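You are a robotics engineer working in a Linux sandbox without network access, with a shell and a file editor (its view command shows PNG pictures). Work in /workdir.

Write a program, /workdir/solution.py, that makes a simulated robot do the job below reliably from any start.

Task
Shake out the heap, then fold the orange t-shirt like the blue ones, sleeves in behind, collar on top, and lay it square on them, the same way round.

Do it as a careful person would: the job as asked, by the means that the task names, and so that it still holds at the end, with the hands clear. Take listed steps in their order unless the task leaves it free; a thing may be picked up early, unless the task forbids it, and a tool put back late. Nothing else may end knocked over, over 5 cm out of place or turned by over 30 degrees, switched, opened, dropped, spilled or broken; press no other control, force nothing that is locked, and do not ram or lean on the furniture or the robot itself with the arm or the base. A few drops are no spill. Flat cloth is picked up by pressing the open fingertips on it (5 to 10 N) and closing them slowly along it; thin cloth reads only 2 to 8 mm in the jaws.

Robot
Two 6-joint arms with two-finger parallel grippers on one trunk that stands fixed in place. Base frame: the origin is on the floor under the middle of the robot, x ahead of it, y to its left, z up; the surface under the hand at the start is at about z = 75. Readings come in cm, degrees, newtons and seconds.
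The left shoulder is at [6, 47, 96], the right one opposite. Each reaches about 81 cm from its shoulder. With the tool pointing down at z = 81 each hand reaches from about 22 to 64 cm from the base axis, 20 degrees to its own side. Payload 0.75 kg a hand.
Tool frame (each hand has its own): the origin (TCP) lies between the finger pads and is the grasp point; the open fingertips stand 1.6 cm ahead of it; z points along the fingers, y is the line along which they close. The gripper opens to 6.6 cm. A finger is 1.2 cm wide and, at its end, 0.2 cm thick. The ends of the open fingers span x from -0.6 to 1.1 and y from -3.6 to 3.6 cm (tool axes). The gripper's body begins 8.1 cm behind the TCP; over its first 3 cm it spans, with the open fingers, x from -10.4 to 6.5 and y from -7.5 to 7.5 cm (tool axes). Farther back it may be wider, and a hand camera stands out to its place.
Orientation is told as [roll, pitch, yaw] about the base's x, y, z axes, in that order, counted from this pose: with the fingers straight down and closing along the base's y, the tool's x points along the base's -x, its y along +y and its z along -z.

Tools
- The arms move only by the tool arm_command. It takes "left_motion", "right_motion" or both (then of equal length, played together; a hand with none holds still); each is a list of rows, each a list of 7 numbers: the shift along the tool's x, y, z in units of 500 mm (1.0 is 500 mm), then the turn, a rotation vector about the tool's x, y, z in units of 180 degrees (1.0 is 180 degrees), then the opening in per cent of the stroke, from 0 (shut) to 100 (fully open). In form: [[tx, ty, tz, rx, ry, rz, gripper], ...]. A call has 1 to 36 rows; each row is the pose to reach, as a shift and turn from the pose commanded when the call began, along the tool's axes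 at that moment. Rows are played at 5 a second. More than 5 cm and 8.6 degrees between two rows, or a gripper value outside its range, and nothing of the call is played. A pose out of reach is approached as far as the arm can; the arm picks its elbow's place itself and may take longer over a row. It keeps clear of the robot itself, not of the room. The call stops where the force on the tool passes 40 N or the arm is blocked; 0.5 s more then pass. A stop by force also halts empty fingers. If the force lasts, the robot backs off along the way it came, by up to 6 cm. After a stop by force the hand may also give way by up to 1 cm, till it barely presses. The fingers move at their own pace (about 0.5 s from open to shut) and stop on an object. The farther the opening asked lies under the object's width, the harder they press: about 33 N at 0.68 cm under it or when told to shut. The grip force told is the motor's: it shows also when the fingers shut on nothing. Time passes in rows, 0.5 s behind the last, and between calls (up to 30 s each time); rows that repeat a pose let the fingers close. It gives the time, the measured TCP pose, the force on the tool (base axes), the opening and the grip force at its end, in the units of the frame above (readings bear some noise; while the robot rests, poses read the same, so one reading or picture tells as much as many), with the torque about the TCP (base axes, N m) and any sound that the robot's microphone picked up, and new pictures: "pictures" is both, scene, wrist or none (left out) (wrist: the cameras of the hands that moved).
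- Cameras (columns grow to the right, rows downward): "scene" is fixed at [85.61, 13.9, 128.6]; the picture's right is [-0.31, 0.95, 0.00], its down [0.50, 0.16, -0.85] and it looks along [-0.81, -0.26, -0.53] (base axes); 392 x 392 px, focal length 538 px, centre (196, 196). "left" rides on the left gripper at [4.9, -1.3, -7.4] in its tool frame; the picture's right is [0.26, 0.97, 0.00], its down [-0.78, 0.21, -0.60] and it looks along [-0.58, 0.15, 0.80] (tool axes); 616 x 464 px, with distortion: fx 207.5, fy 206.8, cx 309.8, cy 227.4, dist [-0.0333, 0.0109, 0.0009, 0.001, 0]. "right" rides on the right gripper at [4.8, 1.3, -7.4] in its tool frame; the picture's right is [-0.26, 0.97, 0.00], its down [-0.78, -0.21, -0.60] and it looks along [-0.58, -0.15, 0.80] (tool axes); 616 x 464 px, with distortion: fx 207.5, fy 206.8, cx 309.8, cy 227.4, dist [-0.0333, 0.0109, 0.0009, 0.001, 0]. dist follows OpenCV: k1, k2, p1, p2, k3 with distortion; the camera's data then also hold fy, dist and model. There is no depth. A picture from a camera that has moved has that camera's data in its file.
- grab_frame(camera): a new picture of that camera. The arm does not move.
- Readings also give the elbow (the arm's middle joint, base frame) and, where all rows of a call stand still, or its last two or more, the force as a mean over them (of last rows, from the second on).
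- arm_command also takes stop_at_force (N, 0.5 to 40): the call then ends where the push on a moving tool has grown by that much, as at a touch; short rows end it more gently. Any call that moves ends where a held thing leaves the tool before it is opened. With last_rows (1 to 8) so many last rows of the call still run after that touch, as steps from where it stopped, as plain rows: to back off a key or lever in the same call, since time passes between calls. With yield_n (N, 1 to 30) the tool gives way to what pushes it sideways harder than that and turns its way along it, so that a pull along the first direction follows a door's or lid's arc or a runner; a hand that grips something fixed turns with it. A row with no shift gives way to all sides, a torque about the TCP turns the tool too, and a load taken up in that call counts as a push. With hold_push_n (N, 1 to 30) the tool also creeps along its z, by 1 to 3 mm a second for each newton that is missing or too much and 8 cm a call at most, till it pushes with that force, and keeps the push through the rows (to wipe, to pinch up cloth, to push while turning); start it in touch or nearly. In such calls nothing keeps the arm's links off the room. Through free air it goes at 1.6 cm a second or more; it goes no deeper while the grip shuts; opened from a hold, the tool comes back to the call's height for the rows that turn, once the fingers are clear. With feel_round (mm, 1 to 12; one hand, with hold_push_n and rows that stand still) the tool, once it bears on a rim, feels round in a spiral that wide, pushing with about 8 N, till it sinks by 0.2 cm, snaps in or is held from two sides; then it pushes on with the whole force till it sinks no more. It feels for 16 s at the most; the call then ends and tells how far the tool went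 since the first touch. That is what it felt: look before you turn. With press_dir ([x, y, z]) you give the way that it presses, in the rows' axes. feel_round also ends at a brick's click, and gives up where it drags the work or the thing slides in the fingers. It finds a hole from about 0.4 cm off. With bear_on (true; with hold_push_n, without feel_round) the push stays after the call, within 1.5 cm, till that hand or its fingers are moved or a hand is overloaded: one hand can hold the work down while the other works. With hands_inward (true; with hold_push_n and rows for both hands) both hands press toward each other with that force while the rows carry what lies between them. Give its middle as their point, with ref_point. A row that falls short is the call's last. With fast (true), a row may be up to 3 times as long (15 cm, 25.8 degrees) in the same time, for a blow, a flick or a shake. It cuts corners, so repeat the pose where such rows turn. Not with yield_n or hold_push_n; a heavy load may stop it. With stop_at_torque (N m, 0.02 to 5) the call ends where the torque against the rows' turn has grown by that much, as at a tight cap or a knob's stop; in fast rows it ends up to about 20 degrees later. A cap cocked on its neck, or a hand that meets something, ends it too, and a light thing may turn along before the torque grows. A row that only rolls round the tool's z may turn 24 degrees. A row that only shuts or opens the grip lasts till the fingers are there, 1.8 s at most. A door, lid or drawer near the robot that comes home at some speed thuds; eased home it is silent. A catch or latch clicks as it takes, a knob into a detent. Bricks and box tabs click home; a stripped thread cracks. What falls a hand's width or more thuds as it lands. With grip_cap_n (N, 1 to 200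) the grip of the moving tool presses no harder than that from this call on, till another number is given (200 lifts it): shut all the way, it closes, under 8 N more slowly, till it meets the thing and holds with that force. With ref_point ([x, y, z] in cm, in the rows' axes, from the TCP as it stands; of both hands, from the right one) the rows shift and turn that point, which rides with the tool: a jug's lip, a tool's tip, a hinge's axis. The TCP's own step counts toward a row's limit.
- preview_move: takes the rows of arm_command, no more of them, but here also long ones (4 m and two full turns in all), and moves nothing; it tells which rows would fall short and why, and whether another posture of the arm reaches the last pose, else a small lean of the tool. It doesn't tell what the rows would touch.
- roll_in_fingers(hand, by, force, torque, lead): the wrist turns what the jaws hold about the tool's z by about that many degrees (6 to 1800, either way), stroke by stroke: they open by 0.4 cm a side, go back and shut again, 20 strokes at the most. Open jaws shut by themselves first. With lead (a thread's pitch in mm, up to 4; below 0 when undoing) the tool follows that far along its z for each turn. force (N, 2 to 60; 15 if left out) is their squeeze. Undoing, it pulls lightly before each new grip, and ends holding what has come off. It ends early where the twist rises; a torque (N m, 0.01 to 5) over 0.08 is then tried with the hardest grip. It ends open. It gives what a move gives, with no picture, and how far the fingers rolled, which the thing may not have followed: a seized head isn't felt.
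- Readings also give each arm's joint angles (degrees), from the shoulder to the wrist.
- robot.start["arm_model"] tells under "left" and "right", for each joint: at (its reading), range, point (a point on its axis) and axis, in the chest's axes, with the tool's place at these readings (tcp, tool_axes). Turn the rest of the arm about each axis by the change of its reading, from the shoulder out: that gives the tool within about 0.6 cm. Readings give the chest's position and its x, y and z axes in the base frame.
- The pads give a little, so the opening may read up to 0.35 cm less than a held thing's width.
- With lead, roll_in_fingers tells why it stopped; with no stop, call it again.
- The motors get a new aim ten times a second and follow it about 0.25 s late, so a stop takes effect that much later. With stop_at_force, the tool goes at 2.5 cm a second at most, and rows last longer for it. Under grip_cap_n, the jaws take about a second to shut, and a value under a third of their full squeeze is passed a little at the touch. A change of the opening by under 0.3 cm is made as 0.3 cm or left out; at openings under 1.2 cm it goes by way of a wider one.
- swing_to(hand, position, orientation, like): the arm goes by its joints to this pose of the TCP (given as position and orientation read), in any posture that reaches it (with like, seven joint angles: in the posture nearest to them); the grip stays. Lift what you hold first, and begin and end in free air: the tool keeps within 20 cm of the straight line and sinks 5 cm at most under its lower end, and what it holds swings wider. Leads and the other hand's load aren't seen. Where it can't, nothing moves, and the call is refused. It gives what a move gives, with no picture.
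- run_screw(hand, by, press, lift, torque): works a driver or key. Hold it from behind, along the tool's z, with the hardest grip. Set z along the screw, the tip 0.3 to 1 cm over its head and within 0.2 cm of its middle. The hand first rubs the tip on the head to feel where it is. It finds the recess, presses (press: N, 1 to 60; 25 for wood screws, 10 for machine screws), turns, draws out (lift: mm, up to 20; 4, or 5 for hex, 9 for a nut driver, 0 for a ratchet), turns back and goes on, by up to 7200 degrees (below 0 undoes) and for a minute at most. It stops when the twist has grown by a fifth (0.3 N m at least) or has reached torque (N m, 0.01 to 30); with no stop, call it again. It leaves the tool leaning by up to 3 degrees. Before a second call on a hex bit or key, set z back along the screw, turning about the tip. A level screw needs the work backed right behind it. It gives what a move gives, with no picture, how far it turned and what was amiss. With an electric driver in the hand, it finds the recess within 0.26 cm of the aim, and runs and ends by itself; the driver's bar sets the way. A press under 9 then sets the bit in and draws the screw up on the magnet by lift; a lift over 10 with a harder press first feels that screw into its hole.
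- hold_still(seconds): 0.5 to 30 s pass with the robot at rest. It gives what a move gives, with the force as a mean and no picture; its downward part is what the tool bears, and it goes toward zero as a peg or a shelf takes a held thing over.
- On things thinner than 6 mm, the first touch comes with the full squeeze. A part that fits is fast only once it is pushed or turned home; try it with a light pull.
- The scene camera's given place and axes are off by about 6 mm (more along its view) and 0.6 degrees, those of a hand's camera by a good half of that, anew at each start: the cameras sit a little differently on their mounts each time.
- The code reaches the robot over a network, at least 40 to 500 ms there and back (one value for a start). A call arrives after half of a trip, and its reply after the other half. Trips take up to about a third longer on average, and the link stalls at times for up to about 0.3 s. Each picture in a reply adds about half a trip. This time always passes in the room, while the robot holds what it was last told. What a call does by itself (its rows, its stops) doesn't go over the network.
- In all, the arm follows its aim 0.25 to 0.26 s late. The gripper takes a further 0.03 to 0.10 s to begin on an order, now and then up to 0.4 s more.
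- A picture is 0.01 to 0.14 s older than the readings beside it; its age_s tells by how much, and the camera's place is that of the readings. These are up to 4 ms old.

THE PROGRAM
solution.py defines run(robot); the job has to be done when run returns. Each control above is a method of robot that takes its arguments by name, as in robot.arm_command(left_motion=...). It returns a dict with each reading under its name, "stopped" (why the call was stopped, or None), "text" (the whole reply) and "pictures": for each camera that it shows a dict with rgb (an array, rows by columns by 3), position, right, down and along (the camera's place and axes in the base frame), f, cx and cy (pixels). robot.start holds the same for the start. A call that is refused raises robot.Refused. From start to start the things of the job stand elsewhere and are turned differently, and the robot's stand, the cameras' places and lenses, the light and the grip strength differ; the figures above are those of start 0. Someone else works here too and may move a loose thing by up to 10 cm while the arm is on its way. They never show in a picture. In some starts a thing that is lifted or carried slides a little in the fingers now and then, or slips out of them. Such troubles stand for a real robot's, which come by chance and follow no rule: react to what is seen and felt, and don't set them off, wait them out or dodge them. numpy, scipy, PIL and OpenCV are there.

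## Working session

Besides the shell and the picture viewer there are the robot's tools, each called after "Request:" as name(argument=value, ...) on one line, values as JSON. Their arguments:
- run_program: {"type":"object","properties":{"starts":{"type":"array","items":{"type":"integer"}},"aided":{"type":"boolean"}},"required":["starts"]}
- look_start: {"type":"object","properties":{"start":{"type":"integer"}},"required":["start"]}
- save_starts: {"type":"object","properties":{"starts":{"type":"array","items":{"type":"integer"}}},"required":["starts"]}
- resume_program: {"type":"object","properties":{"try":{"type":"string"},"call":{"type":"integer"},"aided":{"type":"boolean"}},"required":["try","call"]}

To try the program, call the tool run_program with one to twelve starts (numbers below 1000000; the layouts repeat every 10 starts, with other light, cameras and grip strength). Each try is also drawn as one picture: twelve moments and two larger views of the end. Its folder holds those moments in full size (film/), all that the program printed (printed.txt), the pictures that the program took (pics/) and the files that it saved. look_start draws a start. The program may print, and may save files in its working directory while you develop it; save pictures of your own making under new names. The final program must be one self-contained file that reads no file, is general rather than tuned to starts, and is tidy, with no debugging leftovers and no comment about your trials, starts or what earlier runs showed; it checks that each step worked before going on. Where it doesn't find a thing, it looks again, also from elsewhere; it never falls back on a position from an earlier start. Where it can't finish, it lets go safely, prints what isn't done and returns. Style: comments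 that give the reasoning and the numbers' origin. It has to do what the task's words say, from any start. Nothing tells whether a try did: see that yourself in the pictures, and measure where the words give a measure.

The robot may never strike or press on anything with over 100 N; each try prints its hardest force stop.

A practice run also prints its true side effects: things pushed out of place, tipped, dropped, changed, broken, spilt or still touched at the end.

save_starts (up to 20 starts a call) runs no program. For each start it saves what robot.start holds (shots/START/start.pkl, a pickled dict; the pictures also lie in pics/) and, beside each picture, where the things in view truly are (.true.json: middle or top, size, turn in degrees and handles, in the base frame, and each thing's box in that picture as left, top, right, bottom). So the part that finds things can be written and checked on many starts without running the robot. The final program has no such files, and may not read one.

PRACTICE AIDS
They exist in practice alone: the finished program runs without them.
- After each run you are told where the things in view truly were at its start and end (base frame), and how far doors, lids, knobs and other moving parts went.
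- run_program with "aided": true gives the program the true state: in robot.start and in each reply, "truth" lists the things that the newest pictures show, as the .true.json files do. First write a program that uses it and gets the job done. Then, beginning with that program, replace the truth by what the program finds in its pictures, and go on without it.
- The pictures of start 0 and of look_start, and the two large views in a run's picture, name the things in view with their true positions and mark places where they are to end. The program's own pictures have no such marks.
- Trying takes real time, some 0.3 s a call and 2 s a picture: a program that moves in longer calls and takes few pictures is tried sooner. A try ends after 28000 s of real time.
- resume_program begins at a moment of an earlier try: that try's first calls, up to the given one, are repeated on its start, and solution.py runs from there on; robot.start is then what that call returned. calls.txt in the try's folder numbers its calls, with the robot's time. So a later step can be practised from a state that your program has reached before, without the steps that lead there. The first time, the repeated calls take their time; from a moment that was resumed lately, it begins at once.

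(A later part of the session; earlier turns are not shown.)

```bash
cd /workdir && ls -la . src dev runs | head -100 && cat src/10_geom.py src/20_vision.py src/25_colour.py
```

```text
.:
total 64
drwxr-xr-x  8 agent agent  4096 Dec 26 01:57 .
drwxr-xr-x 22 root  root   4096 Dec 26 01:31 ..
drwxr-xr-x  2 agent agent  4096 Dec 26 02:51 dev
drwxr-xr-x  2 agent agent  4096 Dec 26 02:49 pics
drwxr-xr-x 36 agent agent  4096 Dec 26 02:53 runs
drwxr-xr-x 12 agent agent  4096 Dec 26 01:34 shots
-rw-r--r--  1 agent agent 30926 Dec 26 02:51 solution.py
drwxr-xr-x  2 agent agent  4096 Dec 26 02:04 src
drwxr-xr-x  3 agent agent  4096 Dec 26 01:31 start0

dev:
total 620
drwxr-xr-x 2 agent agent   4096 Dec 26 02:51 .
drwxr-xr-x 8 agent agent   4096 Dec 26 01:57 ..
-rw-r--r-- 1 agent agent 193020 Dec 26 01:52 M_007_start0.pkl
-rw-r--r-- 1 agent agent 114617 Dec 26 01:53 M_007_start2.pkl
-rw-r--r-- 1 agent agent 144802 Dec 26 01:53 M_007_start9.pkl
-rw-r--r-- 1 agent agent   2561 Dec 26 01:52 ba.py
-rw-r--r-- 1 agent agent   4972 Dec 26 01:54 ba2.py
-rw-r--r-- 1 agent agent   2796 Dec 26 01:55 ba3.py
-rw-r--r-- 1 agent agent    437 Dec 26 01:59 cal_007_start0.pkl
-rw-r--r-- 1 agent agent    437 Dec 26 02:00 cal_007_start2.pkl
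-rw-r--r-- 1 agent agent    437 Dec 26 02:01 cal_007_start9.pkl
-rw-r--r-- 1 agent agent   1888 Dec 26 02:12 common.py
-rw-r--r-- 1 agent agent   1114 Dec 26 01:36 e1.py
-rw-r--r-- 1 agent agent   1184 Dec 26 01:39 e2.py
-rw-r--r-- 1 agent agent    799 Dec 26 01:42 e3.py
-rw-r--r-- 1 agent agent    944 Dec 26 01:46 e4.py
-rw-r--r-- 1 agent agent    932 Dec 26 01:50 e5.py
-rw-r--r-- 1 agent agent   2021 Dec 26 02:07 fake.py
-rw-r--r-- 1 agent agent   3022 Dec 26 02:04 hook.py
-rw-r--r-- 1 agent agent   1342 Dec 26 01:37 kin.py
-rw-r--r-- 1 agent agent   3225 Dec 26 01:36 lib0.py
-rw-r--r-- 1 agent agent   7103 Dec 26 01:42 lib1.py
-rwxr-xr-x 1 agent agent    200 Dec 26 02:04 mk.sh
-rw-r--r-- 1 agent agent    896 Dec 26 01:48 orth.py
-rw-r--r-- 1 agent agent   5574 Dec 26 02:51 prim.py
-rw-r--r-- 1 agent agent    647 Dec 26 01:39 show.py
-rw-r--r-- 1 agent agent   1169 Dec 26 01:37 t1.py
-rw-r--r-- 1 agent agent   1567 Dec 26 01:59 t2.py
-rw-r--r-- 1 agent agent    555 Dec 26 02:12 top.py
-rw-r--r-- 1 agent agent   3394 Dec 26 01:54 true_007_start0.pkl
-rw-r--r-- 1 agent agent   3394 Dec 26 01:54 true_007_start9.pkl
-rw-r--r-- 1 agent agent   1977 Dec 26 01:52 viz.py
-rw-r--r-- 1 agent agent   1016 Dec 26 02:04 x1.py
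-rw-r--r-- 1 agent agent    880 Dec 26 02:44 x10.py
-rw-r--r-- 1 agent agent    220 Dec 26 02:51 x11.py
-rw-r--r-- 1 agent agent   1200 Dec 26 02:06 x2.py
-rw-r--r-- 1 agent agent    815 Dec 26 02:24 x3.py
-rw-r--r-- 1 agent agent    757 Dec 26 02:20 x4.py
-rw-r--r-- 1 agent agent    596 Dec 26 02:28 x5.py
-rw-r--r-- 1 agent agent    501 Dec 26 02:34 x6.py
-rw-r--r-- 1 agent agent    678 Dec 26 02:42 x7.py
-rw-r--r-- 1 agent agent   1456 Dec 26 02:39 x8.py
-rw-r--r-- 1 agent agent    269 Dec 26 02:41 x9.py

runs:
total 144
drwxr-xr-x 36 agent agent 4096 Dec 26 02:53 .
drwxr-xr-x  8 agent agent 4096 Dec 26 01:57 ..
drwxr-xr-x  3 agent agent 4096 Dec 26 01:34 002_start1
drwxr-xr-x  4 agent agent 4096 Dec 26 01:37 003_start0
drwxr-xr-x  4 agent agent 4096 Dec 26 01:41 004_start0
drwxr-xr-x  4 agent agent 4096 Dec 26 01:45 005_start0
drwxr-xr-x  4 agent agent 4096 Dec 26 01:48 006_start0
drwxr-xr-x  4 agent agent 4096 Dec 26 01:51 007_start0
drwxr-xr-x  4 agent agent 4096 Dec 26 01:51 007_start2
drwxr-xr-x  4 agent agent 4096 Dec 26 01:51 007_start9
drwxr-xr-x  4 agent agent 4096 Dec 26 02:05 008_start0
drwxr-xr-x  4 agent agent 4096 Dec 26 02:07 009_start3
drwxr-xr-x  4 agent agent 4096 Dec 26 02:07 009_start4
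drwxr-xr-x  4 agent agent 4096 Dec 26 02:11 010_start3
drwxr-xr-x  4 agent agent 4096 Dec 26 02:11 010_start4
drwxr-xr-x  4 agent agent 4096 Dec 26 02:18 011_start3
drwxr-xr-x  4 agent agent 4096 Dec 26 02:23 012_start3
drwxr-xr-x  4 agent agent 4096 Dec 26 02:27 013_start3
drwxr-xr-x  4 agent agent 4096 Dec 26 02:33 014_start3
drwxr-xr-x  4 agent agent 4096 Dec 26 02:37 015_start3
drwxr-xr-x  4 agent agent 4096 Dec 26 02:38 016_start3
drwxr-xr-x  4 agent agent 4096 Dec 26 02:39 017_start0
drwxr-xr-x  4 agent agent 4096 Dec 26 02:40 018_start3
drwxr-xr-x  4 agent agent 4096 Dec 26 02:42 019_start3
drwxr-xr-x  4 agent agent 4096 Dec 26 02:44 020_start3
drwxr-xr-x  4 agent agent 4096 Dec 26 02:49 021_start3
drwxr-xr-x  4 agent agent 4096 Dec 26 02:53 022_start10
drwxr-xr-x  4 agent agent 4096 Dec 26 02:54 022_start11
drwxr-xr-x  4 agent agent 4096 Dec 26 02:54 022_start12
drwxr-xr-x  4 agent agent 4096 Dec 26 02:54 022_start13
drwxr-xr-x  4 agent agent 4096 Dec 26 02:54 022_start14
drwxr-xr-x  4 agent agent 4096 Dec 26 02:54 022_start15
drwxr-xr-x  4 agent agent 4096 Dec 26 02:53 022_start16
drwxr-xr-x  4 agent agent 4096 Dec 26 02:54 022_start17
drwxr-xr-x  4 agent agent 4096 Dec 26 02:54 022_start18
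drwxr-xr-x  4 agent agent 4096 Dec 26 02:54 022_start19

src:
total 44
drwxr-xr-x 2 agent agent 4096 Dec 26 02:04 .
import itertools
from dataclasses import dataclass, replace

import cv2
import numpy as np
from scipy import ndimage
from scipy.spatial import cKDTree
from scipy.spatial.transform import Rotation

HANDS = ("left", "right")
SIDE = {"left": 1, "right": -1}
OTHER = {"left": "right", "right": "left"}
TABLE_Z = 75.0
TIP = 1.6       # the fingertips stand this far ahead of the TCP
STROKE = 6.6    # opening of the gripper at 100 per cent
UP = np.array([0.0, 0.0, 1.0])
TOOL_DOWN = np.diag([-1.0, 1.0, -1.0])


class Trouble(Exception):
    """A step did not work; the caller looks again and decides anew."""


# ---------------------------------------------------------------- geometry

def unit(v):
    v = np.asarray(v, float)
    return v / np.linalg.norm(v, axis=-1, keepdims=True)


def heading(degrees):
    return np.array([np.cos(np.radians(degrees)), np.sin(np.radians(degrees))])


def azimuth(v):
    return float(np.degrees(np.arctan2(v[1], v[0])))


def wrap(degrees):
    return (degrees + 180.0) % 360.0 - 180.0


def turn(rotvec):
    return cv2.Rodrigues(np.asarray(rotvec, float))[0]


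def rotvec(matrix):
    return Rotation.from_matrix(matrix).as_rotvec()


def at(xy, height):
    """The point over xy at this height above the table."""
    return np.array([xy[0], xy[1], TABLE_Z + height])


def attitude(yaw, lean=0.0, toward=0.0):
    """Tool axes: fingers down and yawed, then leaning toward an azimuth."""
    dx, dy = heading(toward)
    return (turn(np.radians(lean) * np.array([dy, -dx, 0.0]))
            @ turn(np.radians(yaw) * UP) @ TOOL_DOWN)


@dataclass(frozen=True)
class Pose:
    """Place and axes of a TCP, and the opening of its fingers in cm."""
    p: np.ndarray
    axes: np.ndarray
    opening: float = 0.0

    def moved(self, shift):
        return replace(self, p=self.p + np.asarray(shift, float))

    def opened(self, opening):
        return replace(self, opening=opening)

    @property
    def tip(self):
        return self.p + TIP * self.axes[:, 2]


def tip_pose(tip, axes, opening=0.0):
    """The pose that puts the point between the fingertips at tip."""
    return Pose(np.asarray(tip, float) - TIP * axes[:, 2], axes, opening)


def swing(a, b):
    """The shortest turn, as a rotation vector, that takes direction a to b."""
    axis = np.cross(a, b)
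    return axis * np.arctan2(np.linalg.norm(axis), a @ b) / (np.linalg.norm(axis) + 1e-12)


def blend(a, b, part, long_way=False):
    """The pose this part of the way from a to b; the wrist may roll the long way round."""
    lean = swing(a.axes[:, 2], b.axes[:, 2])
    roll = rotvec((turn(lean) @ a.axes).T @ b.axes)[2]
    if long_way:
        roll -= np.copysign(2 * np.pi, roll)
    return tip_pose(a.tip + part * (b.tip - a.tip),
                    turn(part * lean) @ a.axes @ turn(part * roll * UP),
                    a.opening + part * (b.opening - a.opening))


class Arm:
    """Kinematics of one arm, with the errors that its readings leave out.

    errors holds six joint offsets, a turn and a shift of the camera on its
    mount (tool axes) and a shift of the arm's foot; radians and cm.
    """

    ERROR_SPREAD = np.r_[np.radians([1.2, 0.6, 0.8, 3, 3, 3]), np.radians([0.35] * 3),
                         [0.25] * 3, 0.8, 0.8, 0.3]

    def __init__(self, model, chest, chest_axes):
        to_base = np.array(chest_axes, float).T
        self.joints = [i for i, axis in enumerate(model["axis"]) if any(axis)]
        self.rest = np.radians(model["at"])[self.joints]
        self.limits = np.radians(model["range"])[self.joints]
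        self.points = np.array(model["point"])[self.joints] @ to_base.T + chest
        self.directions = unit(np.array(model["axis"])[self.joints] @ to_base.T)
        self.tcp = to_base @ model["tcp"] + chest
        self.tool = turn(rotvec(to_base @ np.array(model["tool_axes"]).T))
        self.shoulder = self.points[1]
        self.hand_length = np.linalg.norm(self.tcp - self.points[4])
        self.length = (np.linalg.norm(self.points[2] - self.points[1])
                       + np.linalg.norm(self.points[4] - self.points[2]))
        self.errors = np.zeros(len(self.ERROR_SPREAD))

    def forward(self, q):
        """TCP, tool axes and each joint's point and direction at these angles."""
        r, t = np.eye(3), np.zeros(3)
        points, directions = [], []
        for point, direction, angle in zip(self.points, self.directions, q - self.rest):
            points.append(r @ point + t)
            directions.append(r @ direction)
            step = turn(direction * angle)
            t, r = t + r @ (point - step @ point), r @ step
        return r @ self.tcp + t, r @ self.tool, np.array(points), np.array(directions)

    def inverse(self, p, axes, q):
        """Angles near q that give this pose (damped least squares), or None."""
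        for _ in range(40):
            here, tool, points, directions = self.forward(q)
            miss = np.r_[p - here, 20 * cv2.Rodrigues(axes @ tool.T)[0].ravel()]
            if np.linalg.norm(miss) < 0.02:
                return q
            jac = np.vstack([np.cross(directions, here - points).T, 20 * directions.T])
            step = jac.T @ np.linalg.solve(jac @ jac.T + 0.3 * np.eye(6), miss)
            q = q + step * min(1.0, 0.4 / np.abs(step).max())
        return None

    def readings_for(self, pose, q):
        """The joint readings at which the hand truly has this pose, or None."""
        offsets = self.errors[:6]
        q = self.inverse(pose.p - self.errors[12:], pose.axes, q + offsets)
        if q is None:
            return None
        q = q - offsets
        inside = (q > self.limits[:, 0] + 0.03) & (q < self.limits[:, 1] - 0.03)
        return q if inside.all() else None

    def corrected(self, q, p, axes):
        """Where a frame on the hand truly is that reads as p, axes at angles q."""
        read_p, read_axes = self.forward(q)[:2]
        true_p, true_axes = self.forward(q + self.errors[:6])[:2]
        change = true_axes @ read_axes.T
        return true_p + self.errors[12:] + change @ (p - read_p), change @ axes

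    def reaches(self, pose):
        """Whether the pose leaves 1.5 cm of stretch and 8 degrees of wrist bend to spare."""
        wrist = pose.p - self.hand_length * pose.axes[:, 2] - self.shoulder
        distance = np.linalg.norm(wrist)
        if distance > self.length - 1.5:
            return False
        # Upper arm and forearm are equally long, and the elbow is up.
        rise = np.arcsin(wrist[2] / distance) - np.arccos(distance / self.length)
        forearm = np.r_[np.cos(rise) * unit(wrist[:2]), np.sin(rise)]
        return forearm @ pose.axes[:, 2] > np.cos(self.limits[4, 1] - np.radians(8))

    def eased(self, pose):
        """The pose, leaned away from the shoulder about the fingertips as far as reach needs."""
        if self.reaches(pose):
            return pose
        full = swing(pose.axes[:, 2], unit(pose.tip - self.shoulder))
        low, high = 0.0, 1.0
        for _ in range(9):
            part = (low + high) / 2
            if self.reaches(tip_pose(pose.tip, turn(part * full) @ pose.axes)):
                high = part
            else:
                low = part
        return tip_pose(pose.tip, turn(high * full) @ pose.axes, pose.opening)

    def posture(self, pose):
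        """Joint readings for the pose with the wrist rolled either way, or None."""
        for roll in (0.0, 2.0, -2.0):
            q = self.readings_for(pose, np.r_[self.rest[:5], roll])
            if q is not None:
                return q
        return None


# ---------------------------------------------------------------- pictures

class Grid:
    """A map of the table seen from above: x runs up the rows, y to the left."""

    def __init__(self, x_range, y_range, per_cm):
        self.far, self.left, self.per_cm = x_range[1], y_range[1], per_cm
        xs = np.arange(x_range[1], x_range[0], -1 / per_cm)
        ys = np.arange(y_range[1], y_range[0], -1 / per_cm)
        self.xy = np.stack(np.meshgrid(xs, ys, indexing="ij"), -1)
        self.shape = self.xy.shape[:2]

    def place(self, pixels):
        """Table coordinates of (column, row) pairs."""
        return np.array([self.far, self.left]) - np.asarray(pixels, float)[..., ::-1] / self.per_cm

    def pixel(self, xy):
        return ((np.array([self.far, self.left]) - xy) * self.per_cm)[..., ::-1]

    def sample(self, image, xy):
        columns, rows = np.moveaxis(self.pixel(np.asarray(xy, float)), -1, 0)
        return ndimage.map_coordinates(image.astype(np.float32), [rows, columns],
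                                       order=1, mode="nearest")

    def draw(self, polygon):
        image = np.zeros(self.shape, np.uint8)
        cv2.fillPoly(image, [np.round(16 * self.pixel(polygon)).astype(np.int32)], 1, shift=4)
        return image > 0

    def distance(self, mask):
        """Distance in cm from the mask's outline, below zero inside it."""
        def outside(m):
            return cv2.distanceTransform((~m).astype(np.uint8), cv2.DIST_L2, 5)
        return (outside(mask) - outside(~mask)) / self.per_cm


# The area that both arms work in, with a margin for what lies about it.
MAP = Grid((10, 90), (-72, 52), 5)

# The part of a hand's picture that its shut fingers hide, with a margin, as
# shares of the picture's width and height.
FINGERS = np.array([[0.503, 0.37], [0.32, 0.41], [0.18, 0.49], [0.14, 0.80], [0.04, 1.0],
                    [0.97, 1.0], [0.87, 0.80], [0.83, 0.49], [0.69, 0.41]])


class View:
    """One picture of a hand's camera and the arm's angles when it was taken."""

    def __init__(self, picture, arm, angles):
        self.rgb = picture["rgb"]
        self.arm, self.angles = arm, angles
        self.lens = np.array([[picture["f"], 0, picture["cx"]],
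                              [0, picture.get("fy", picture["f"]), picture["cy"]], [0, 0, 1]])
        self.dist = np.array(picture.get("dist", np.zeros(5)), float)
        self.read_p = np.array(picture["position"], float)
        self.read_axes = turn(rotvec(np.array([picture[k] for k in ("right", "down", "along")]).T))
        self.clear = np.ones(self.rgb.shape[:2], np.uint8)
        cv2.fillPoly(self.clear, [np.int32(FINGERS * self.clear.shape[::-1])], 0)
        self.locate()

    def locate(self):
        """Take up the arm's present calibration."""
        tool = self.arm.forward(self.angles)[1]
        errors = self.arm.errors
        self.p, self.axes = self.arm.corrected(self.angles, self.read_p + tool @ errors[9:12],
                                               turn(tool @ errors[6:9]) @ self.read_axes)

    def pixels(self, points):
        """Where points show in the picture; far outside it if they don't."""
        x, y, z = np.moveaxis((points - self.p) @ self.axes, -1, 0)
        x, y = x / np.maximum(z, 1e-3), y / np.maximum(z, 1e-3)
        r2 = np.minimum(x * x + y * y, 9.0)
        k1, k2, p1, p2, k3 = self.dist
        gain = 1 + r2 * (k1 + r2 * (k2 + r2 * k3))
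        bent = np.stack([x * gain + 2 * p1 * x * y + p2 * (r2 + 2 * x * x),
                         y * gain + p1 * (r2 + 2 * y * y) + 2 * p2 * x * y], -1)
        bent[r2 > 5] = -9
        return bent * np.diag(self.lens)[:2] + self.lens[:2, 2]

    def from_above(self, images, height=0.0, grid=MAP):
        """Per-pixel images of this view, laid onto the level plane at a height."""
        points = np.dstack([grid.xy, np.full(grid.shape, TABLE_Z + height)])
        where = self.pixels(points).astype(np.float32)
        return [cv2.remap(np.float32(image), where, None, cv2.INTER_LINEAR) for image in images]

    def slant(self, grid=MAP):
        """Tangent of the angle from the vertical at which each map cell is seen."""
        return np.linalg.norm(grid.xy - self.p[:2], axis=-1) / (self.p[2] - TABLE_Z)

    def rays_to(self, xy):
        """Directions, in the camera's axes, to these places on the table."""
        return unit((np.c_[xy, np.full(len(xy), TABLE_Z)] - self.p) @ self.axes)


def hue_and_saturation(rgb):
    """Hue in degrees about red (-180 to 180), saturation and brightness (0 to 1)."""
    hue, saturation, value = cv2.split(cv2.cvtColor(np.float32(rgb) / 255, cv2.COLOR_RGB2HSV))
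    return wrap(hue), saturation, value


def orange_pixels(rgb):
    hue, saturation, value = hue_and_saturation(cv2.GaussianBlur(rgb, (0, 0), 0.8))
    return (hue > 2) & (hue < 24) & (saturation > 0.45) & (value > 0.1)


def blue_pixels(rgb):
    hue, saturation, value = hue_and_saturation(cv2.GaussianBlur(rgb, (0, 0), 0.8))
    return (hue > -160) & (hue < -125) & (saturation > 0.35) & (value > 0.1)
```

```bash
cd /workdir && cat src/30_calib.py src/40_body.py
```

```text
# ---------------------------------------------------------------- calibration
# The readings are off by degrees, which is centimetres on the table. Most of
# it is a fixed offset in each joint, so it can be found from the wood grain
# and marks of the table top, which have to coincide in all views.

def table_features(view):
    """Places and SIFT descriptors of marks on the table top."""
    grey = np.log(cv2.cvtColor(view.rgb, cv2.COLOR_RGB2GRAY) + 8.0)
    cloth = cv2.dilate(np.uint8(orange_pixels(view.rgb) | blue_pixels(view.rgb)), np.ones((7, 7)))
    top, usable = view.from_above([grey, view.clear * (1 - cloth)])
    usable = np.float32((usable > 0.99) & (view.slant() < 1.5))
    # Dividing by the local contrast takes out shadows and brings up faint grain.
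    level = cv2.GaussianBlur(top * usable, (0, 0), 7) / (cv2.GaussianBlur(usable, (0, 0), 7) + 1e-3)
    detail = (top - level) * usable
    detail /= np.sqrt(cv2.GaussianBlur(detail ** 2, (0, 0), 10)) + 0.015
    image = np.uint8(np.clip(128 + 45 * detail, 0, 255))
    sift = cv2.SIFT_create(contrastThreshold=0.02, edgeThreshold=15)
    found = sift.detect(image, cv2.erode(np.uint8(usable), np.ones((9, 9))))
    # All top views have the same heading, so the descriptors stay upright.
    upright = [cv2.KeyPoint(x, y, k.size, 0, k.response, k.octave)
               for (x, y), k in {k.pt: k for k in found if k.size > 2.2}.items()]
    if not upright:
        return np.zeros((0, 2)), np.zeros((0, 128), np.float32)
    upright, descriptors = sift.compute(image, upright)
    return MAP.place([k.pt for k in upright]), descriptors


def matching_marks(first, second, radius):
    """Pairs of places at which two views show the same mark."""
    (xy_a, looks_a), (xy_b, looks_b) = first, second
    if min(len(xy_a), len(xy_b)) < 10:
        return None
    unlike = ((looks_a ** 2).sum(1)[:, None] + (looks_b ** 2).sum(1) - 2 * looks_a @ looks_b.T)
    unlike[np.linalg.norm(xy_a[:, None] - xy_b, axis=2) > radius] = 1e9
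    each = np.arange(len(xy_a))
    best, second_best = np.argpartition(unlike, 1, axis=1)[:, :2].T
    # Lowe's ratio test (0.8), and each must be the other's best match.
    good = ((unlike[each, best] < 0.64 * unlike[each, second_best])
            & (unlike[each, best] < 330 ** 2) & (unlike.argmin(0)[best] == each))
    a, b = xy_a[good], xy_b[best[good]]
    if len(a) < 8:
        return None
    fitting = cv2.findHomography(a, b, cv2.RANSAC, 0.25)[1].ravel() > 0
    return (a[fitting], b[fitting]) if fitting.sum() >= 8 else None


def calibrate(arms, views):
    """Fit the arms' errors; returns the marks used and their median miss in pixels."""
    spread = np.concatenate([arm.ERROR_SPREAD for arm in arms])

    def take_up(x):
        for arm, errors in zip(arms, np.split(x * spread, len(arms))):
            arm.errors = errors
        for view in views:
            view.locate()

    def misses(x, pairs):
        take_up(x)
        result = []
        for a, b, rays_a, rays_b in pairs:
            rays = rays_a @ a.axes.T
            marks = a.p + rays * ((TABLE_Z - a.p[2]) / rays[:, 2:])
            result.append((b.rays_to(marks[:, :2]) - rays_b) * b.lens[0, 0])
        return np.vstack(result)

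    x = np.concatenate([arm.errors for arm in arms]) / spread
    # 6 degrees on each of two views 45 cm up make 10 cm; then a finer round.
    for radius in (10.0, 1.5):
        take_up(x)
        features = [table_features(view) for view in views]
        pairs = []
        for (a, marks_a), (b, marks_b) in itertools.combinations(zip(views, features), 2):
            found = matching_marks(marks_a, marks_b, radius)
            if found:
                pairs.append((a, b, a.rays_to(found[0]), b.rays_to(found[1])))
        if not pairs:
            return 0, np.inf
        for _ in range(10):
            miss = misses(x, pairs)
            jac = np.stack([(misses(x + 1e-3 * e, pairs) - miss).ravel() / 1e-3
                            for e in np.eye(len(x))], 1)
            size = np.linalg.norm(miss, axis=1)
            scale = max(0.5, 1.5 * np.median(size))
            # Cauchy weights drop shadows and things that stand above the top.
            weight = np.repeat(1 / (scale ** 2 + size ** 2) / 2, 3)
            x = x - np.linalg.solve(jac.T @ (weight[:, None] * jac) + np.eye(len(x)),
                                    jac.T @ (weight * miss.ravel()) + x)
    size = np.linalg.norm(misses(x, pairs), axis=1)
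    return int((size < 1.5).sum()), float(np.median(size))


# ---------------------------------------------------------------- moving

class Body:
    """Both arms. Moves are planned in true places and sent in the readings' terms."""

    def __init__(self, robot):
        self.robot, self.reply = robot, robot.start
        self.arms = {hand: Arm(self.reply["arm_model"][hand], self.reply["chest position"],
                               self.reply["chest axes"]) for hand in HANDS}
        self.opening = {hand: self.width(hand) for hand in HANDS}

    def width(self, hand):
        return self.reply[hand + "_gripper_width"]

    def angles(self, hand):
        return np.radians(self.reply[hand + "_joint angles"])[self.arms[hand].joints]

    def pose(self, hand):
        """Where the hand truly is, with the opening that it was last told."""
        arm, q = self.arms[hand], self.angles(hand)
        p, axes = arm.forward(q + arm.errors[:6])[:2]
        return Pose(p + arm.errors[12:], axes, self.opening[hand])

    def rows(self, hand, way, counts, long_way):
        """Readings (place, axes, opening) along a way; None if a joint would pass its limit."""
        arm, q = self.arms[hand], self.angles(hand)
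        result = []
        for leg, (a, b, count) in enumerate(zip(way, way[1:], counts)):
            for part in np.arange(1, count + 1) / count:
                pose = arm.eased(blend(a, b, part, long_way and leg == 0))
                q = arm.readings_for(pose, q)
                if q is None:
                    return None
                result.append((*arm.forward(q)[:2], pose.opening))
        return result

    def plan(self, ways, step, fast):
        """Rows of equal number for the hands, each within the limits of one row."""
        ways = {hand: [self.pose(hand), *way] for hand, way in ways.items()}
        degrees = 25.0 if fast else 8.4
        counts = np.full(len(next(iter(ways.values()))) - 1, 12)
        long_way = {hand: self.rows(hand, way, counts, False) is None for hand, way in ways.items()}
        for attempt in range(8):
            rows = {hand: self.rows(hand, way, counts, long_way[hand]) for hand, way in ways.items()}
            size = np.zeros(counts.sum())
            for hand, poses in rows.items():
                if poses is None:
                    raise Trouble(f"the {hand} hand cannot reach {np.round(ways[hand][-1].tip)}")
                start = self.arms[hand].forward(self.angles(hand))
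                for i, (a, b) in enumerate(zip([start, *poses], poses)):
                    size[i] = max(size[i], np.linalg.norm(b[0] - a[0]) / step,
                                  np.degrees(np.linalg.norm(rotvec(a[1].T @ b[1]))) / degrees)
            worst = np.maximum.reduceat(size, np.cumsum(counts) - counts)
            if attempt and worst.max() <= 1:
                return rows
            needed = np.clip(np.ceil(counts * worst), 1, 90).astype(int)
            counts = np.maximum(counts, needed) if attempt else needed
        raise Trouble("the way has a jump in it")

    def play(self, rows, **options):
        """Send rows that are given from the present pose; a call takes 36 at the most."""
        origin = {hand: self.arms[hand].forward(self.angles(hand)) for hand in rows}
        for first in range(0, len(next(iter(rows.values()))), 36):
            motions = {}
            for hand, poses in rows.items():
                p0, axes0 = origin[hand][:2]
                batch = poses[first:first + 36]
                motions[hand + "_motion"] = [
                    np.r_[axes0.T @ (p - p0) / 50, rotvec(axes0.T @ axes) / np.pi,
                          np.clip(100 * opening / STROKE, 0, 100)].tolist()
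                    for p, axes, opening in batch]
                origin[hand], self.opening[hand] = batch[-1], batch[-1][2]
            self.reply = self.robot.arm_command(**motions, pictures="none", **options)
            if self.reply["stopped"] or "out of reach" in self.reply["text"]:
                raise Trouble(f"a move was cut short ({self.reply['stopped'] or 'out of reach'})")

    def move(self, ways, step=4.8, rest=0, fast=False):
        """Take the hands through their poses together, step cm to a row of 0.2 s.

        Each move starts from the measured pose, so it also makes up for the
        sag and lag that the last one left.
        """
        rows = self.plan(ways, step, fast)
        self.play({hand: poses + poses[-1:] * rest for hand, poses in rows.items()},
                  **({"fast": True} if fast else {}))

    def grip(self, openings, **options):
        """Keep the hands where they are and run their fingers through these openings."""
        self.play({hand: [(*self.arms[hand].forward(self.angles(hand))[:2], o) for o in steps]
                   for hand, steps in openings.items()}, **options)

    def view(self, hand):
        picture = self.robot.grab_frame(camera=hand)["pictures"][hand]
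        return View(picture, self.arms[hand], self.angles(hand))
```

```bash
cd /workdir && cat dev/mk.sh dev/hook.py dev/prim.py dev/common.py dev/top.py dev/show.py dev/fake.py
```

```text
#!/bin/bash
# mk.sh experiment.py : build solution.py for an experiment
cd /workdir; cat src/*.py dev/hook.py "$@" > solution.py; python -c "import ast;ast.parse(open('/workdir/solution.py').read())"


# ======== development hooks (never part of the final file) ========
import pickle, time, os, sys
np.set_printoptions(precision=2, suppress=True, linewidth=200)
class Spy:
    def __init__(s, robot):
        s.r = robot; s.Refused = robot.Refused; s.log = []; s.calls = []; s.tag = ''; s.truth = robot.start.get('truth')
        s.start = dict(robot.start); s.resumed = 'arm_model' not in robot.start; s.t0 = time.time(); s.verbose = False
        s.last = s.start; s.body = None
        if s.resumed:
            s.start['arm_model'] = pickle.load(open('/workdir/shots/0/start.pkl', 'rb'))['arm_model']
            s.start['chest position'] = [0, 0.01, 96.]; s.start['chest axes'] = np.eye(3).tolist()
    def _keep(s, name, kw, r):
        slim = {k: v for k, v in r.items() if k not in ('pictures', 'truth', 'arm_model')}
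        s.calls.append(dict(name=name, kw=kw, reply=slim, tag=s.tag))
        if 'left_position' in r: s.last = r
        if r.get('truth') is not None: s.truth = r['truth']
        for cam, p in (r.get('pictures') or {}).items():
            s.log.append(dict(tag=s.tag, cam=cam, pic=p, truth=r.get('truth'), call=len(s.calls), read={k: v for k, v in s.last.items() if k not in ('pictures', 'truth', 'arm_model')}))
        ex = [l for l in r['text'].split('\n') if l.strip() and not l.startswith(('left_', 'right_', 't:', 'chest', 'left joints allow', 'right joints allow'))]
        if ex and name != 'grab_frame': print('  TEXT', len(s.calls), ex)
        return r
    def __getattr__(s, name):
        f = getattr(s.r, name)
        return lambda **kw: s._keep(name, kw, f(**kw))
    def shirt(s):
        for t in s.truth or []:
            if 'orange' in t.get('name', ''): return t
    def note(s, tag, hands=HANDS):
        b = s.body; L = s.last
        print('%s #%d t %.1f' % (tag, len(s.calls), L['t']), *['| %s tip %s F %s w %.2f' % (h[0], b.pose(h).tip, np.array(L[h + '_force']), b.width(h)) for h in hands])
    def snap(s, cam, tag=''):
        s.tag = tag
        v = s.grab_frame(camera=cam) if cam == 'scene' else s.body.view(cam)
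        t = s.shirt()
        if t and s.log[-1]['truth'] and t in s.log[-1]['truth']: print('  T', len(s.log) - 1, tag, 'c', t['centre'], 'top', t['top_z'], t.get('own_corners'), 'neck', t.get('neck'), 'open', t.get('lies_open'))
        return v
    def save(s):
        pickle.dump(s.log, open('log.pkl', 'wb')); pickle.dump(s.calls, open('calls.pkl', 'wb'))
        if s.body: pickle.dump({h: a.errors for h, a in s.body.arms.items()}, open('cal.pkl', 'wb'))
        print('real %.0f s, robot %.1f s, %d calls, %d pictures' % (time.time() - s.t0, s.last['t'], len(s.calls), len(s.log)))
def dev_body(robot, cal=None, shut=()):
    s = Spy(robot); b = s.body = Body(s)
    if cal:
        for h, e in pickle.load(open(cal, 'rb')).items(): b.arms[h].errors = e
    for h in HANDS:
        if b.width(h) < 1.0: b.opening[h] = 0.0
    return s, b
def run(robot):
    s, b = dev_body(robot, CAL)
    try: experiment(s, b)
    finally: s.save()

CALIB=[(30,-20,108,0,0,0),(40,-15,100,45,10,45),(36,-18,100,90,30,90),(45,-20,100,185,10,45),(38,-40,100,0,0,0),(30,-25,112,30,15,30)]
def mirrored(h,x,y,z,yaw,lean,toward,o=0.0):
    m=-SIDE[h]
    return Pose(np.array([x,m*y,z],float),attitude(m*yaw,lean,m*toward),o)
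def park(h): return mirrored(h,30,-36,108,30,10,30)
def do_calib(s,b):
    views=[]
    for h in ('right','left'):
        b.move({OTHER[h]:[park(OTHER[h])]})
        for c in CALIB:
            b.move({h:[mirrored(h,*c)]},rest=1); s.tag='cal'; views.append(b.view(h))
    print('cal',calibrate([b.arms[h] for h in HANDS],views))
    return views
def pinch_axes(b,h,xy,axis,least=0):
    arm=b.arms[h]; out=azimuth(np.array(xy)-arm.shoulder[:2]); best=None
    for off in (0,15,-15,30,-30,45,-45):
        for yaw in (axis+off+90,axis+off-90):
            for lean in range(least,41,5):
                p=tip_pose(at(xy,0),attitude(yaw,lean,yaw))
                if arm.reaches(p) and arm.reaches(p.moved((0,0,4))):
                    cost=abs(off)+0.5*lean+0.05*abs(wrap(yaw-out))
                    if (best is None or cost<best[0]) and arm.posture(p) is not None: best=(cost,p.axes,wrap(yaw),lean)
                    break
    if best is None: raise Trouble('no pinch pose %s %s'%(h,xy))
    print('  pinch',h,np.round(xy,1),'yaw %.0f lean %d'%best[2:])
    return best[1]
def pinch(s,b,spots,o=3.5,least=0,push=5,hover=5,snap=True):
    P={h:tip_pose(at(xy,0),pinch_axes(b,h,xy,ax,least),o) for h,(xy,ax) in spots.items()}
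    b.move({h:[p.moved((0,0,hover+4)),p.moved((0,0,hover))] for h,p in P.items()})
    b.move({h:[p.moved((0,0,1.3))] for h,p in P.items()},step=2.5)
    b.grip({h:[o]*4 for h in P},hold_push_n=push); s.note('pushed',P)
    b.grip({h:[o*0.6,o*0.3,0] for h in P},hold_push_n=push); s.note('shut',P)
    if snap:
        for h in P: s.snap(h,'shut')
    return {h:p.opened(0.0) for h,p in P.items()}
def inward(h,x,y,z,lean=30,o=0.0):
    a=-90*SIDE[h]
    return tip_pose(at((x,y),z),attitude(a,lean,a),o)
def pair(pts,yc,half,lean=30,o=0.0):
    return {h:[inward(h,x,yc+SIDE[h]*half,z,lean,o) for x,z in pts] for h in HANDS}
def shake(b,hands,d,n=2):
    b.move({h:[b.pose(h).moved(k*np.array(d)) for k in (1,1,0,0)*n] for h in hands},step=14,fast=True,rest=2)
def look(s,b,tag,yc=0):
    b.move({'left':[mirrored('left',30,-16-yc,108,0,10,30)],'right':[mirrored('right',30,-16+yc,108,0,10,30)]},rest=1)
    return [s.snap(h,tag) for h in HANDS]
def scene(s,tag): s.snap('scene',tag)
def pinch2(s,b,P,o=3.5,push=5,hover=5,steps=(0.5,0),snap=False):
    """P: hand -> pose with the tip on the table"""
    P={h:p.opened(o) for h,p in P.items()}
    b.move({h:[p.moved((0,0,hover+4)),p.moved((0,0,hover))] for h,p in P.items()})
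    b.move({h:[p.moved((0,0,1.2))] for h,p in P.items()},step=2.5)
    b.grip({h:[o]*4 for h in P},hold_push_n=push); s.note('pushed',P)
    b.grip({h:[o*k for k in steps] for h in P},hold_push_n=push); s.note('shut',P)
    if snap:
        for h in P: s.snap(h,'shut')
    return {h:p.opened(0.0) for h,p in P.items()}
def facing(xyl,xyr,lean=30):
    a=azimuth(np.array(xyl)-xyr)
    return {'left':tip_pose(at(xyl,0),attitude(a+180,lean,a+180)),'right':tip_pose(at(xyr,0),attitude(a,lean,a))}
def survey(s,b,tag,yc=-8,x=40):
    out=[]
    for h in HANDS:
        a=-90*SIDE[h]
    b.move({h:[Pose(np.array([x,yc+SIDE[h]*13,106.]),attitude(-90*SIDE[h],35,-90*SIDE[h]))] for h in HANDS},rest=1)
    return [s.snap(h,tag) for h in HANDS]
def edge_pinch(s,b,specs,push=5,hover=4,n=5,keep=True):
    """specs: hand -> (edge xy, inward unit xy, axes, inner finger depth, opening, share of the closing done by the outer finger)"""
    P={};S={}
    for h,(xy,d,axes,depth,o,share) in specs.items():
        d=np.array(d,float); P[h]=tip_pose(at(np.array(xy)+d*(depth-o/2),0),axes,o); S[h]=np.r_[d*o*(share-0.5),0]
    b.move({h:[p.moved((0,0,hover+4)),p.moved((0,0,hover))] for h,p in P.items()})
    b.move({h:[p.moved((0,0,1.0))] for h,p in P.items()},step=2.5)
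    b.grip({h:[P[h].opening]*4 for h in P},hold_push_n=push); s.note('pushed',P)
    rows={}
    for h in P:
        p,ax=b.arms[h].forward(b.angles(h))[:2]
        rows[h]=[(p+S[h]*k,ax,P[h].opening*(1-k)) for k in np.arange(1,n+1)/n]; rows[h]+=rows[h][-1:]
    b.play(rows,**(dict(hold_push_n=push) if keep else {})); s.note('shut',P)
    return {h:P[h].moved(S[h]).opened(0.0) for h in P}
def mirror_pt(p,o,n):
    p=np.array(p,float); n=unit(n); return p-2*((p-o)@n)*n
def arc(g,end,apex,low,axes=None,n=6):
    a=g.tip[:2]; out=[]
    for k in np.arange(1,n+1)/n:
        t=(1-np.cos(np.pi*k))/2*0.5+0.5*k
        out.append(tip_pose(at(a+t*(np.array(end)-a),low*k+(apex-low/2)*np.sin(np.pi*k)),blend(g,Pose(g.p,g.axes if axes is None else axes),k).axes))
    return out
def let_go(s,b,hands,o=2.0,away={},up=7):
    b.grip({h:[o] for h in hands})
    b.move({h:[b.pose(h).moved(np.r_[away.get(h,(0,0)),1.5]),b.pose(h).moved(np.r_[away.get(h,(0,0)),up])] for h in hands},step=3)
def overlook(b,hand,xy,yaw,distance=35,least=12):
    arm=b.arms[hand]; toward=azimuth(np.array(xy)-arm.shoulder[:2])
    for lean in range(least,80,3):
        axes=attitude(yaw,lean,toward); pose=tip_pose(at(xy,0)-distance*axes[:,2],axes)
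        if arm.reaches(pose): break
    return pose
def survey4(s,b,c,tag):
    c=np.array(c,float); V=[]; s.tag=tag
    for spots in ({'left':((0,10),-105),'right':((0,-10),105)},{'left':((10,6),-15),'right':((-10,-6),15)}):
        b.move({h:[overlook(b,h,c+d,yaw)] for h,(d,yaw) in spots.items()},rest=1)
        V+=[b.view(h) for h in HANDS]
    return V
import glob,pickle,sys,time,os
sys.path.insert(0,'/workdir/dev')
for _f in sorted(glob.glob('/workdir/src/*.py')): exec(compile(open(_f).read(),_f,'exec'))
from viz import sheet, grid as gridlines
np.set_printoptions(precision=2,suppress=True,linewidth=200)
ST0=pickle.load(open('/workdir/shots/0/start.pkl','rb'))
def new_arms(): return {h:Arm(ST0['arm_model'][h],np.array([0,0,96.]),np.eye(3)) for h in HANDS}
def rundir(r):
    if r=='-': return sorted(glob.glob('/workdir/runs/*'))[-1]
    return sorted(glob.glob('/workdir/runs/%s*'%r))[0]
def load_views(run,cal=None):
    d=rundir(run); log=pickle.load(open(d+'/log.pkl','rb')); arms=new_arms()
    for h,e in pickle.load(open(cal or d+'/cal.pkl','rb')).items(): arms[h].errors=e
    V=[]
    for l in log:
        v=None
        if l['cam']!='scene':
            a=arms[l['cam']]; v=View(l['pic'],a,np.radians(l['read'][l['cam']+'_joint angles'])[a.joints]); v.tag=l['tag']; v.cam=l['cam']; v.truth=l['truth']
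        V.append(v)
    return V,log
def topview(v,xr,yr,s=12,z=0.4,truth=True):
    g=Grid(xr,yr,s); o=np.uint8(np.clip(v.from_above([v.rgb],z,g)[0],0,255))[...,::-1].copy()
    for x in range(int(np.ceil(xr[0]/5))*5,int(xr[1])+1,5):
        for y in range(int(np.ceil(yr[0]/5))*5,int(yr[1])+1,5):
            c,r=np.int32(g.pixel(np.array([x,y],float))); cv2.drawMarker(o,(int(c),int(r)),(255,255,255),cv2.MARKER_CROSS,7 if (x%10 or y%10) else 13)
            if y%10==0 and x==int(xr[1])//5*5-5: cv2.putText(o,str(y),(int(c)+2,int(r)-4),0,0.45,(0,255,255),1)
            if x%10==0 and y==int(yr[1])//5*5-5: cv2.putText(o,str(x),(int(c)-24,int(r)-2),0,0.45,(0,255,255),1)
    for t in (v.truth or []) if truth else []:
        if 'orange' in t['name'] and 'own_corners' in t:
            for p in t['own_corners']+[t['neck']]: cv2.circle(o,tuple(int(k) for k in g.pixel(np.array(p[:2]))),3,(255,0,0),-1)
    return o
# top.py run idxlist cols px/cm "(xr,yr,z)" : calibrated top views (scene pictures as they are)
exec(open('/workdir/dev/common.py').read())
V,log=load_views(sys.argv[1]); sel=eval(sys.argv[2]); cols=int(sys.argv[3]); s=float(sys.argv[4])
xr,yr,z=eval(sys.argv[5]) if len(sys.argv)>5 else ((17,62),(-30,20),0.4)
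H=int((xr[1]-xr[0])*s)
ims=[topview(V[i],xr,yr,s,z) if V[i] else cv2.resize(log[i]['pic']['rgb'][...,::-1],(H,H)) for i in sel]
cv2.imwrite('/workdir/pics/a.png',sheet(ims,cols,labels=['%d %s %s'%(i,log[i]['cam'],log[i]['tag']) for i in sel]))
import sys; sys.path.insert(0,'/workdir/dev')
from viz import *
run=sys.argv[1] if len(sys.argv)>1 and sys.argv[1]!='-' else sorted(glob.glob('/workdir/runs/*'))[-1]
if not os.path.exists(run): run=glob.glob('/workdir/runs/%s*'%run)[0]
log=pickle.load(open(run+'/log.pkl','rb'))
sel=eval('list(range(len(log)))[%s]'%sys.argv[2]) if len(sys.argv)>2 else range(len(log))
cols=int(sys.argv[3]) if len(sys.argv)>3 else 3
h=int(sys.argv[4]) if len(sys.argv)>4 else None
cv2.imwrite('/workdir/pics/a.png',sheet([log[i]['pic']['rgb'][...,::-1] for i in sel],cols,h=h,labels=['%d %s %s'%(i,log[i]['cam'],log[i]['tag']) for i in sel]))
print(run,len(log))
"""Kinematic stand-in for the robot, to catch planning bugs: python dev/fake.py [start]"""
import sys,pickle,runpy,numpy as np,os
from scipy.spatial.transform import Rotation as Rot
class Fake:
    class Refused(Exception): pass
    def __init__(s,G,n):
        s.start=pickle.load(open('/workdir/shots/%d/start.pkl'%n,'rb')); s.G=G; s.t=0
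        import json,glob
        s.truth=json.load(open(glob.glob('/workdir/shots/%d/pics/*scene*.true.json'%n)[0]))['things']
        s.arm={h:G['Arm'](s.start['arm_model'][h],[0,0,96.],np.eye(3)) for h in ('left','right')}
        s.q={h:a.rest.copy() for h,a in s.arm.items()}; s.w={h:6.6 for h in s.arm}
    def reply(s):
        r=dict(stopped=None,text='',t=s.t,pictures={})
        for h,a in s.arm.items():
            q=np.zeros(7); q[a.joints]=np.degrees(s.q[h]); r[h+'_joint angles']=q.tolist(); r[h+'_gripper_width']=max(s.w[h],0.3); r[h+'_force']=[0,0,0]; r[h+'_position']=a.forward(s.q[h])[0].tolist()
        return r
    def arm_command(s,**k):
        for h,a in s.arm.items():
            if h+'_motion' not in k: continue
            rows=np.array(k[h+'_motion']); assert len(rows)<=36
            p0,R0=a.forward(s.q[h])[:2]; p,R=p0,R0; m=3 if k.get('fast') else 1
            for r in rows:
                p2=p0+R0@r[:3]*50; R2=R0@Rot.from_rotvec(r[3:6]*np.pi).as_matrix()
                assert np.linalg.norm(p2-p)<=5*m and np.degrees(Rot.from_matrix(R.T@R2).magnitude())<=8.6*m,(h,r)
                p,R=p2,R2; s.q[h]=a.inverse(p,R,s.q[h]); assert s.q[h] is not None; s.w[h]=r[6]*.066
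        s.t+=0.2*len(rows)+0.5
        return s.reply()
    def grab_frame(s,camera): return dict(text='',pictures={camera:s.start['pictures'][camera]},truth=s.truth)
if __name__=='__main__':
    os.makedirs('/tmp/fake',exist_ok=True); os.chdir('/tmp/fake')
    G={'__name__':'sol'}; exec(compile(open('/workdir/solution.py').read(),'/workdir/solution.py','exec'),G)
    G['calibrate']=lambda *a:(999,0.5)
    G['run'](Fake(G,int(sys.argv[1]) if len(sys.argv)>1 else 4))
```

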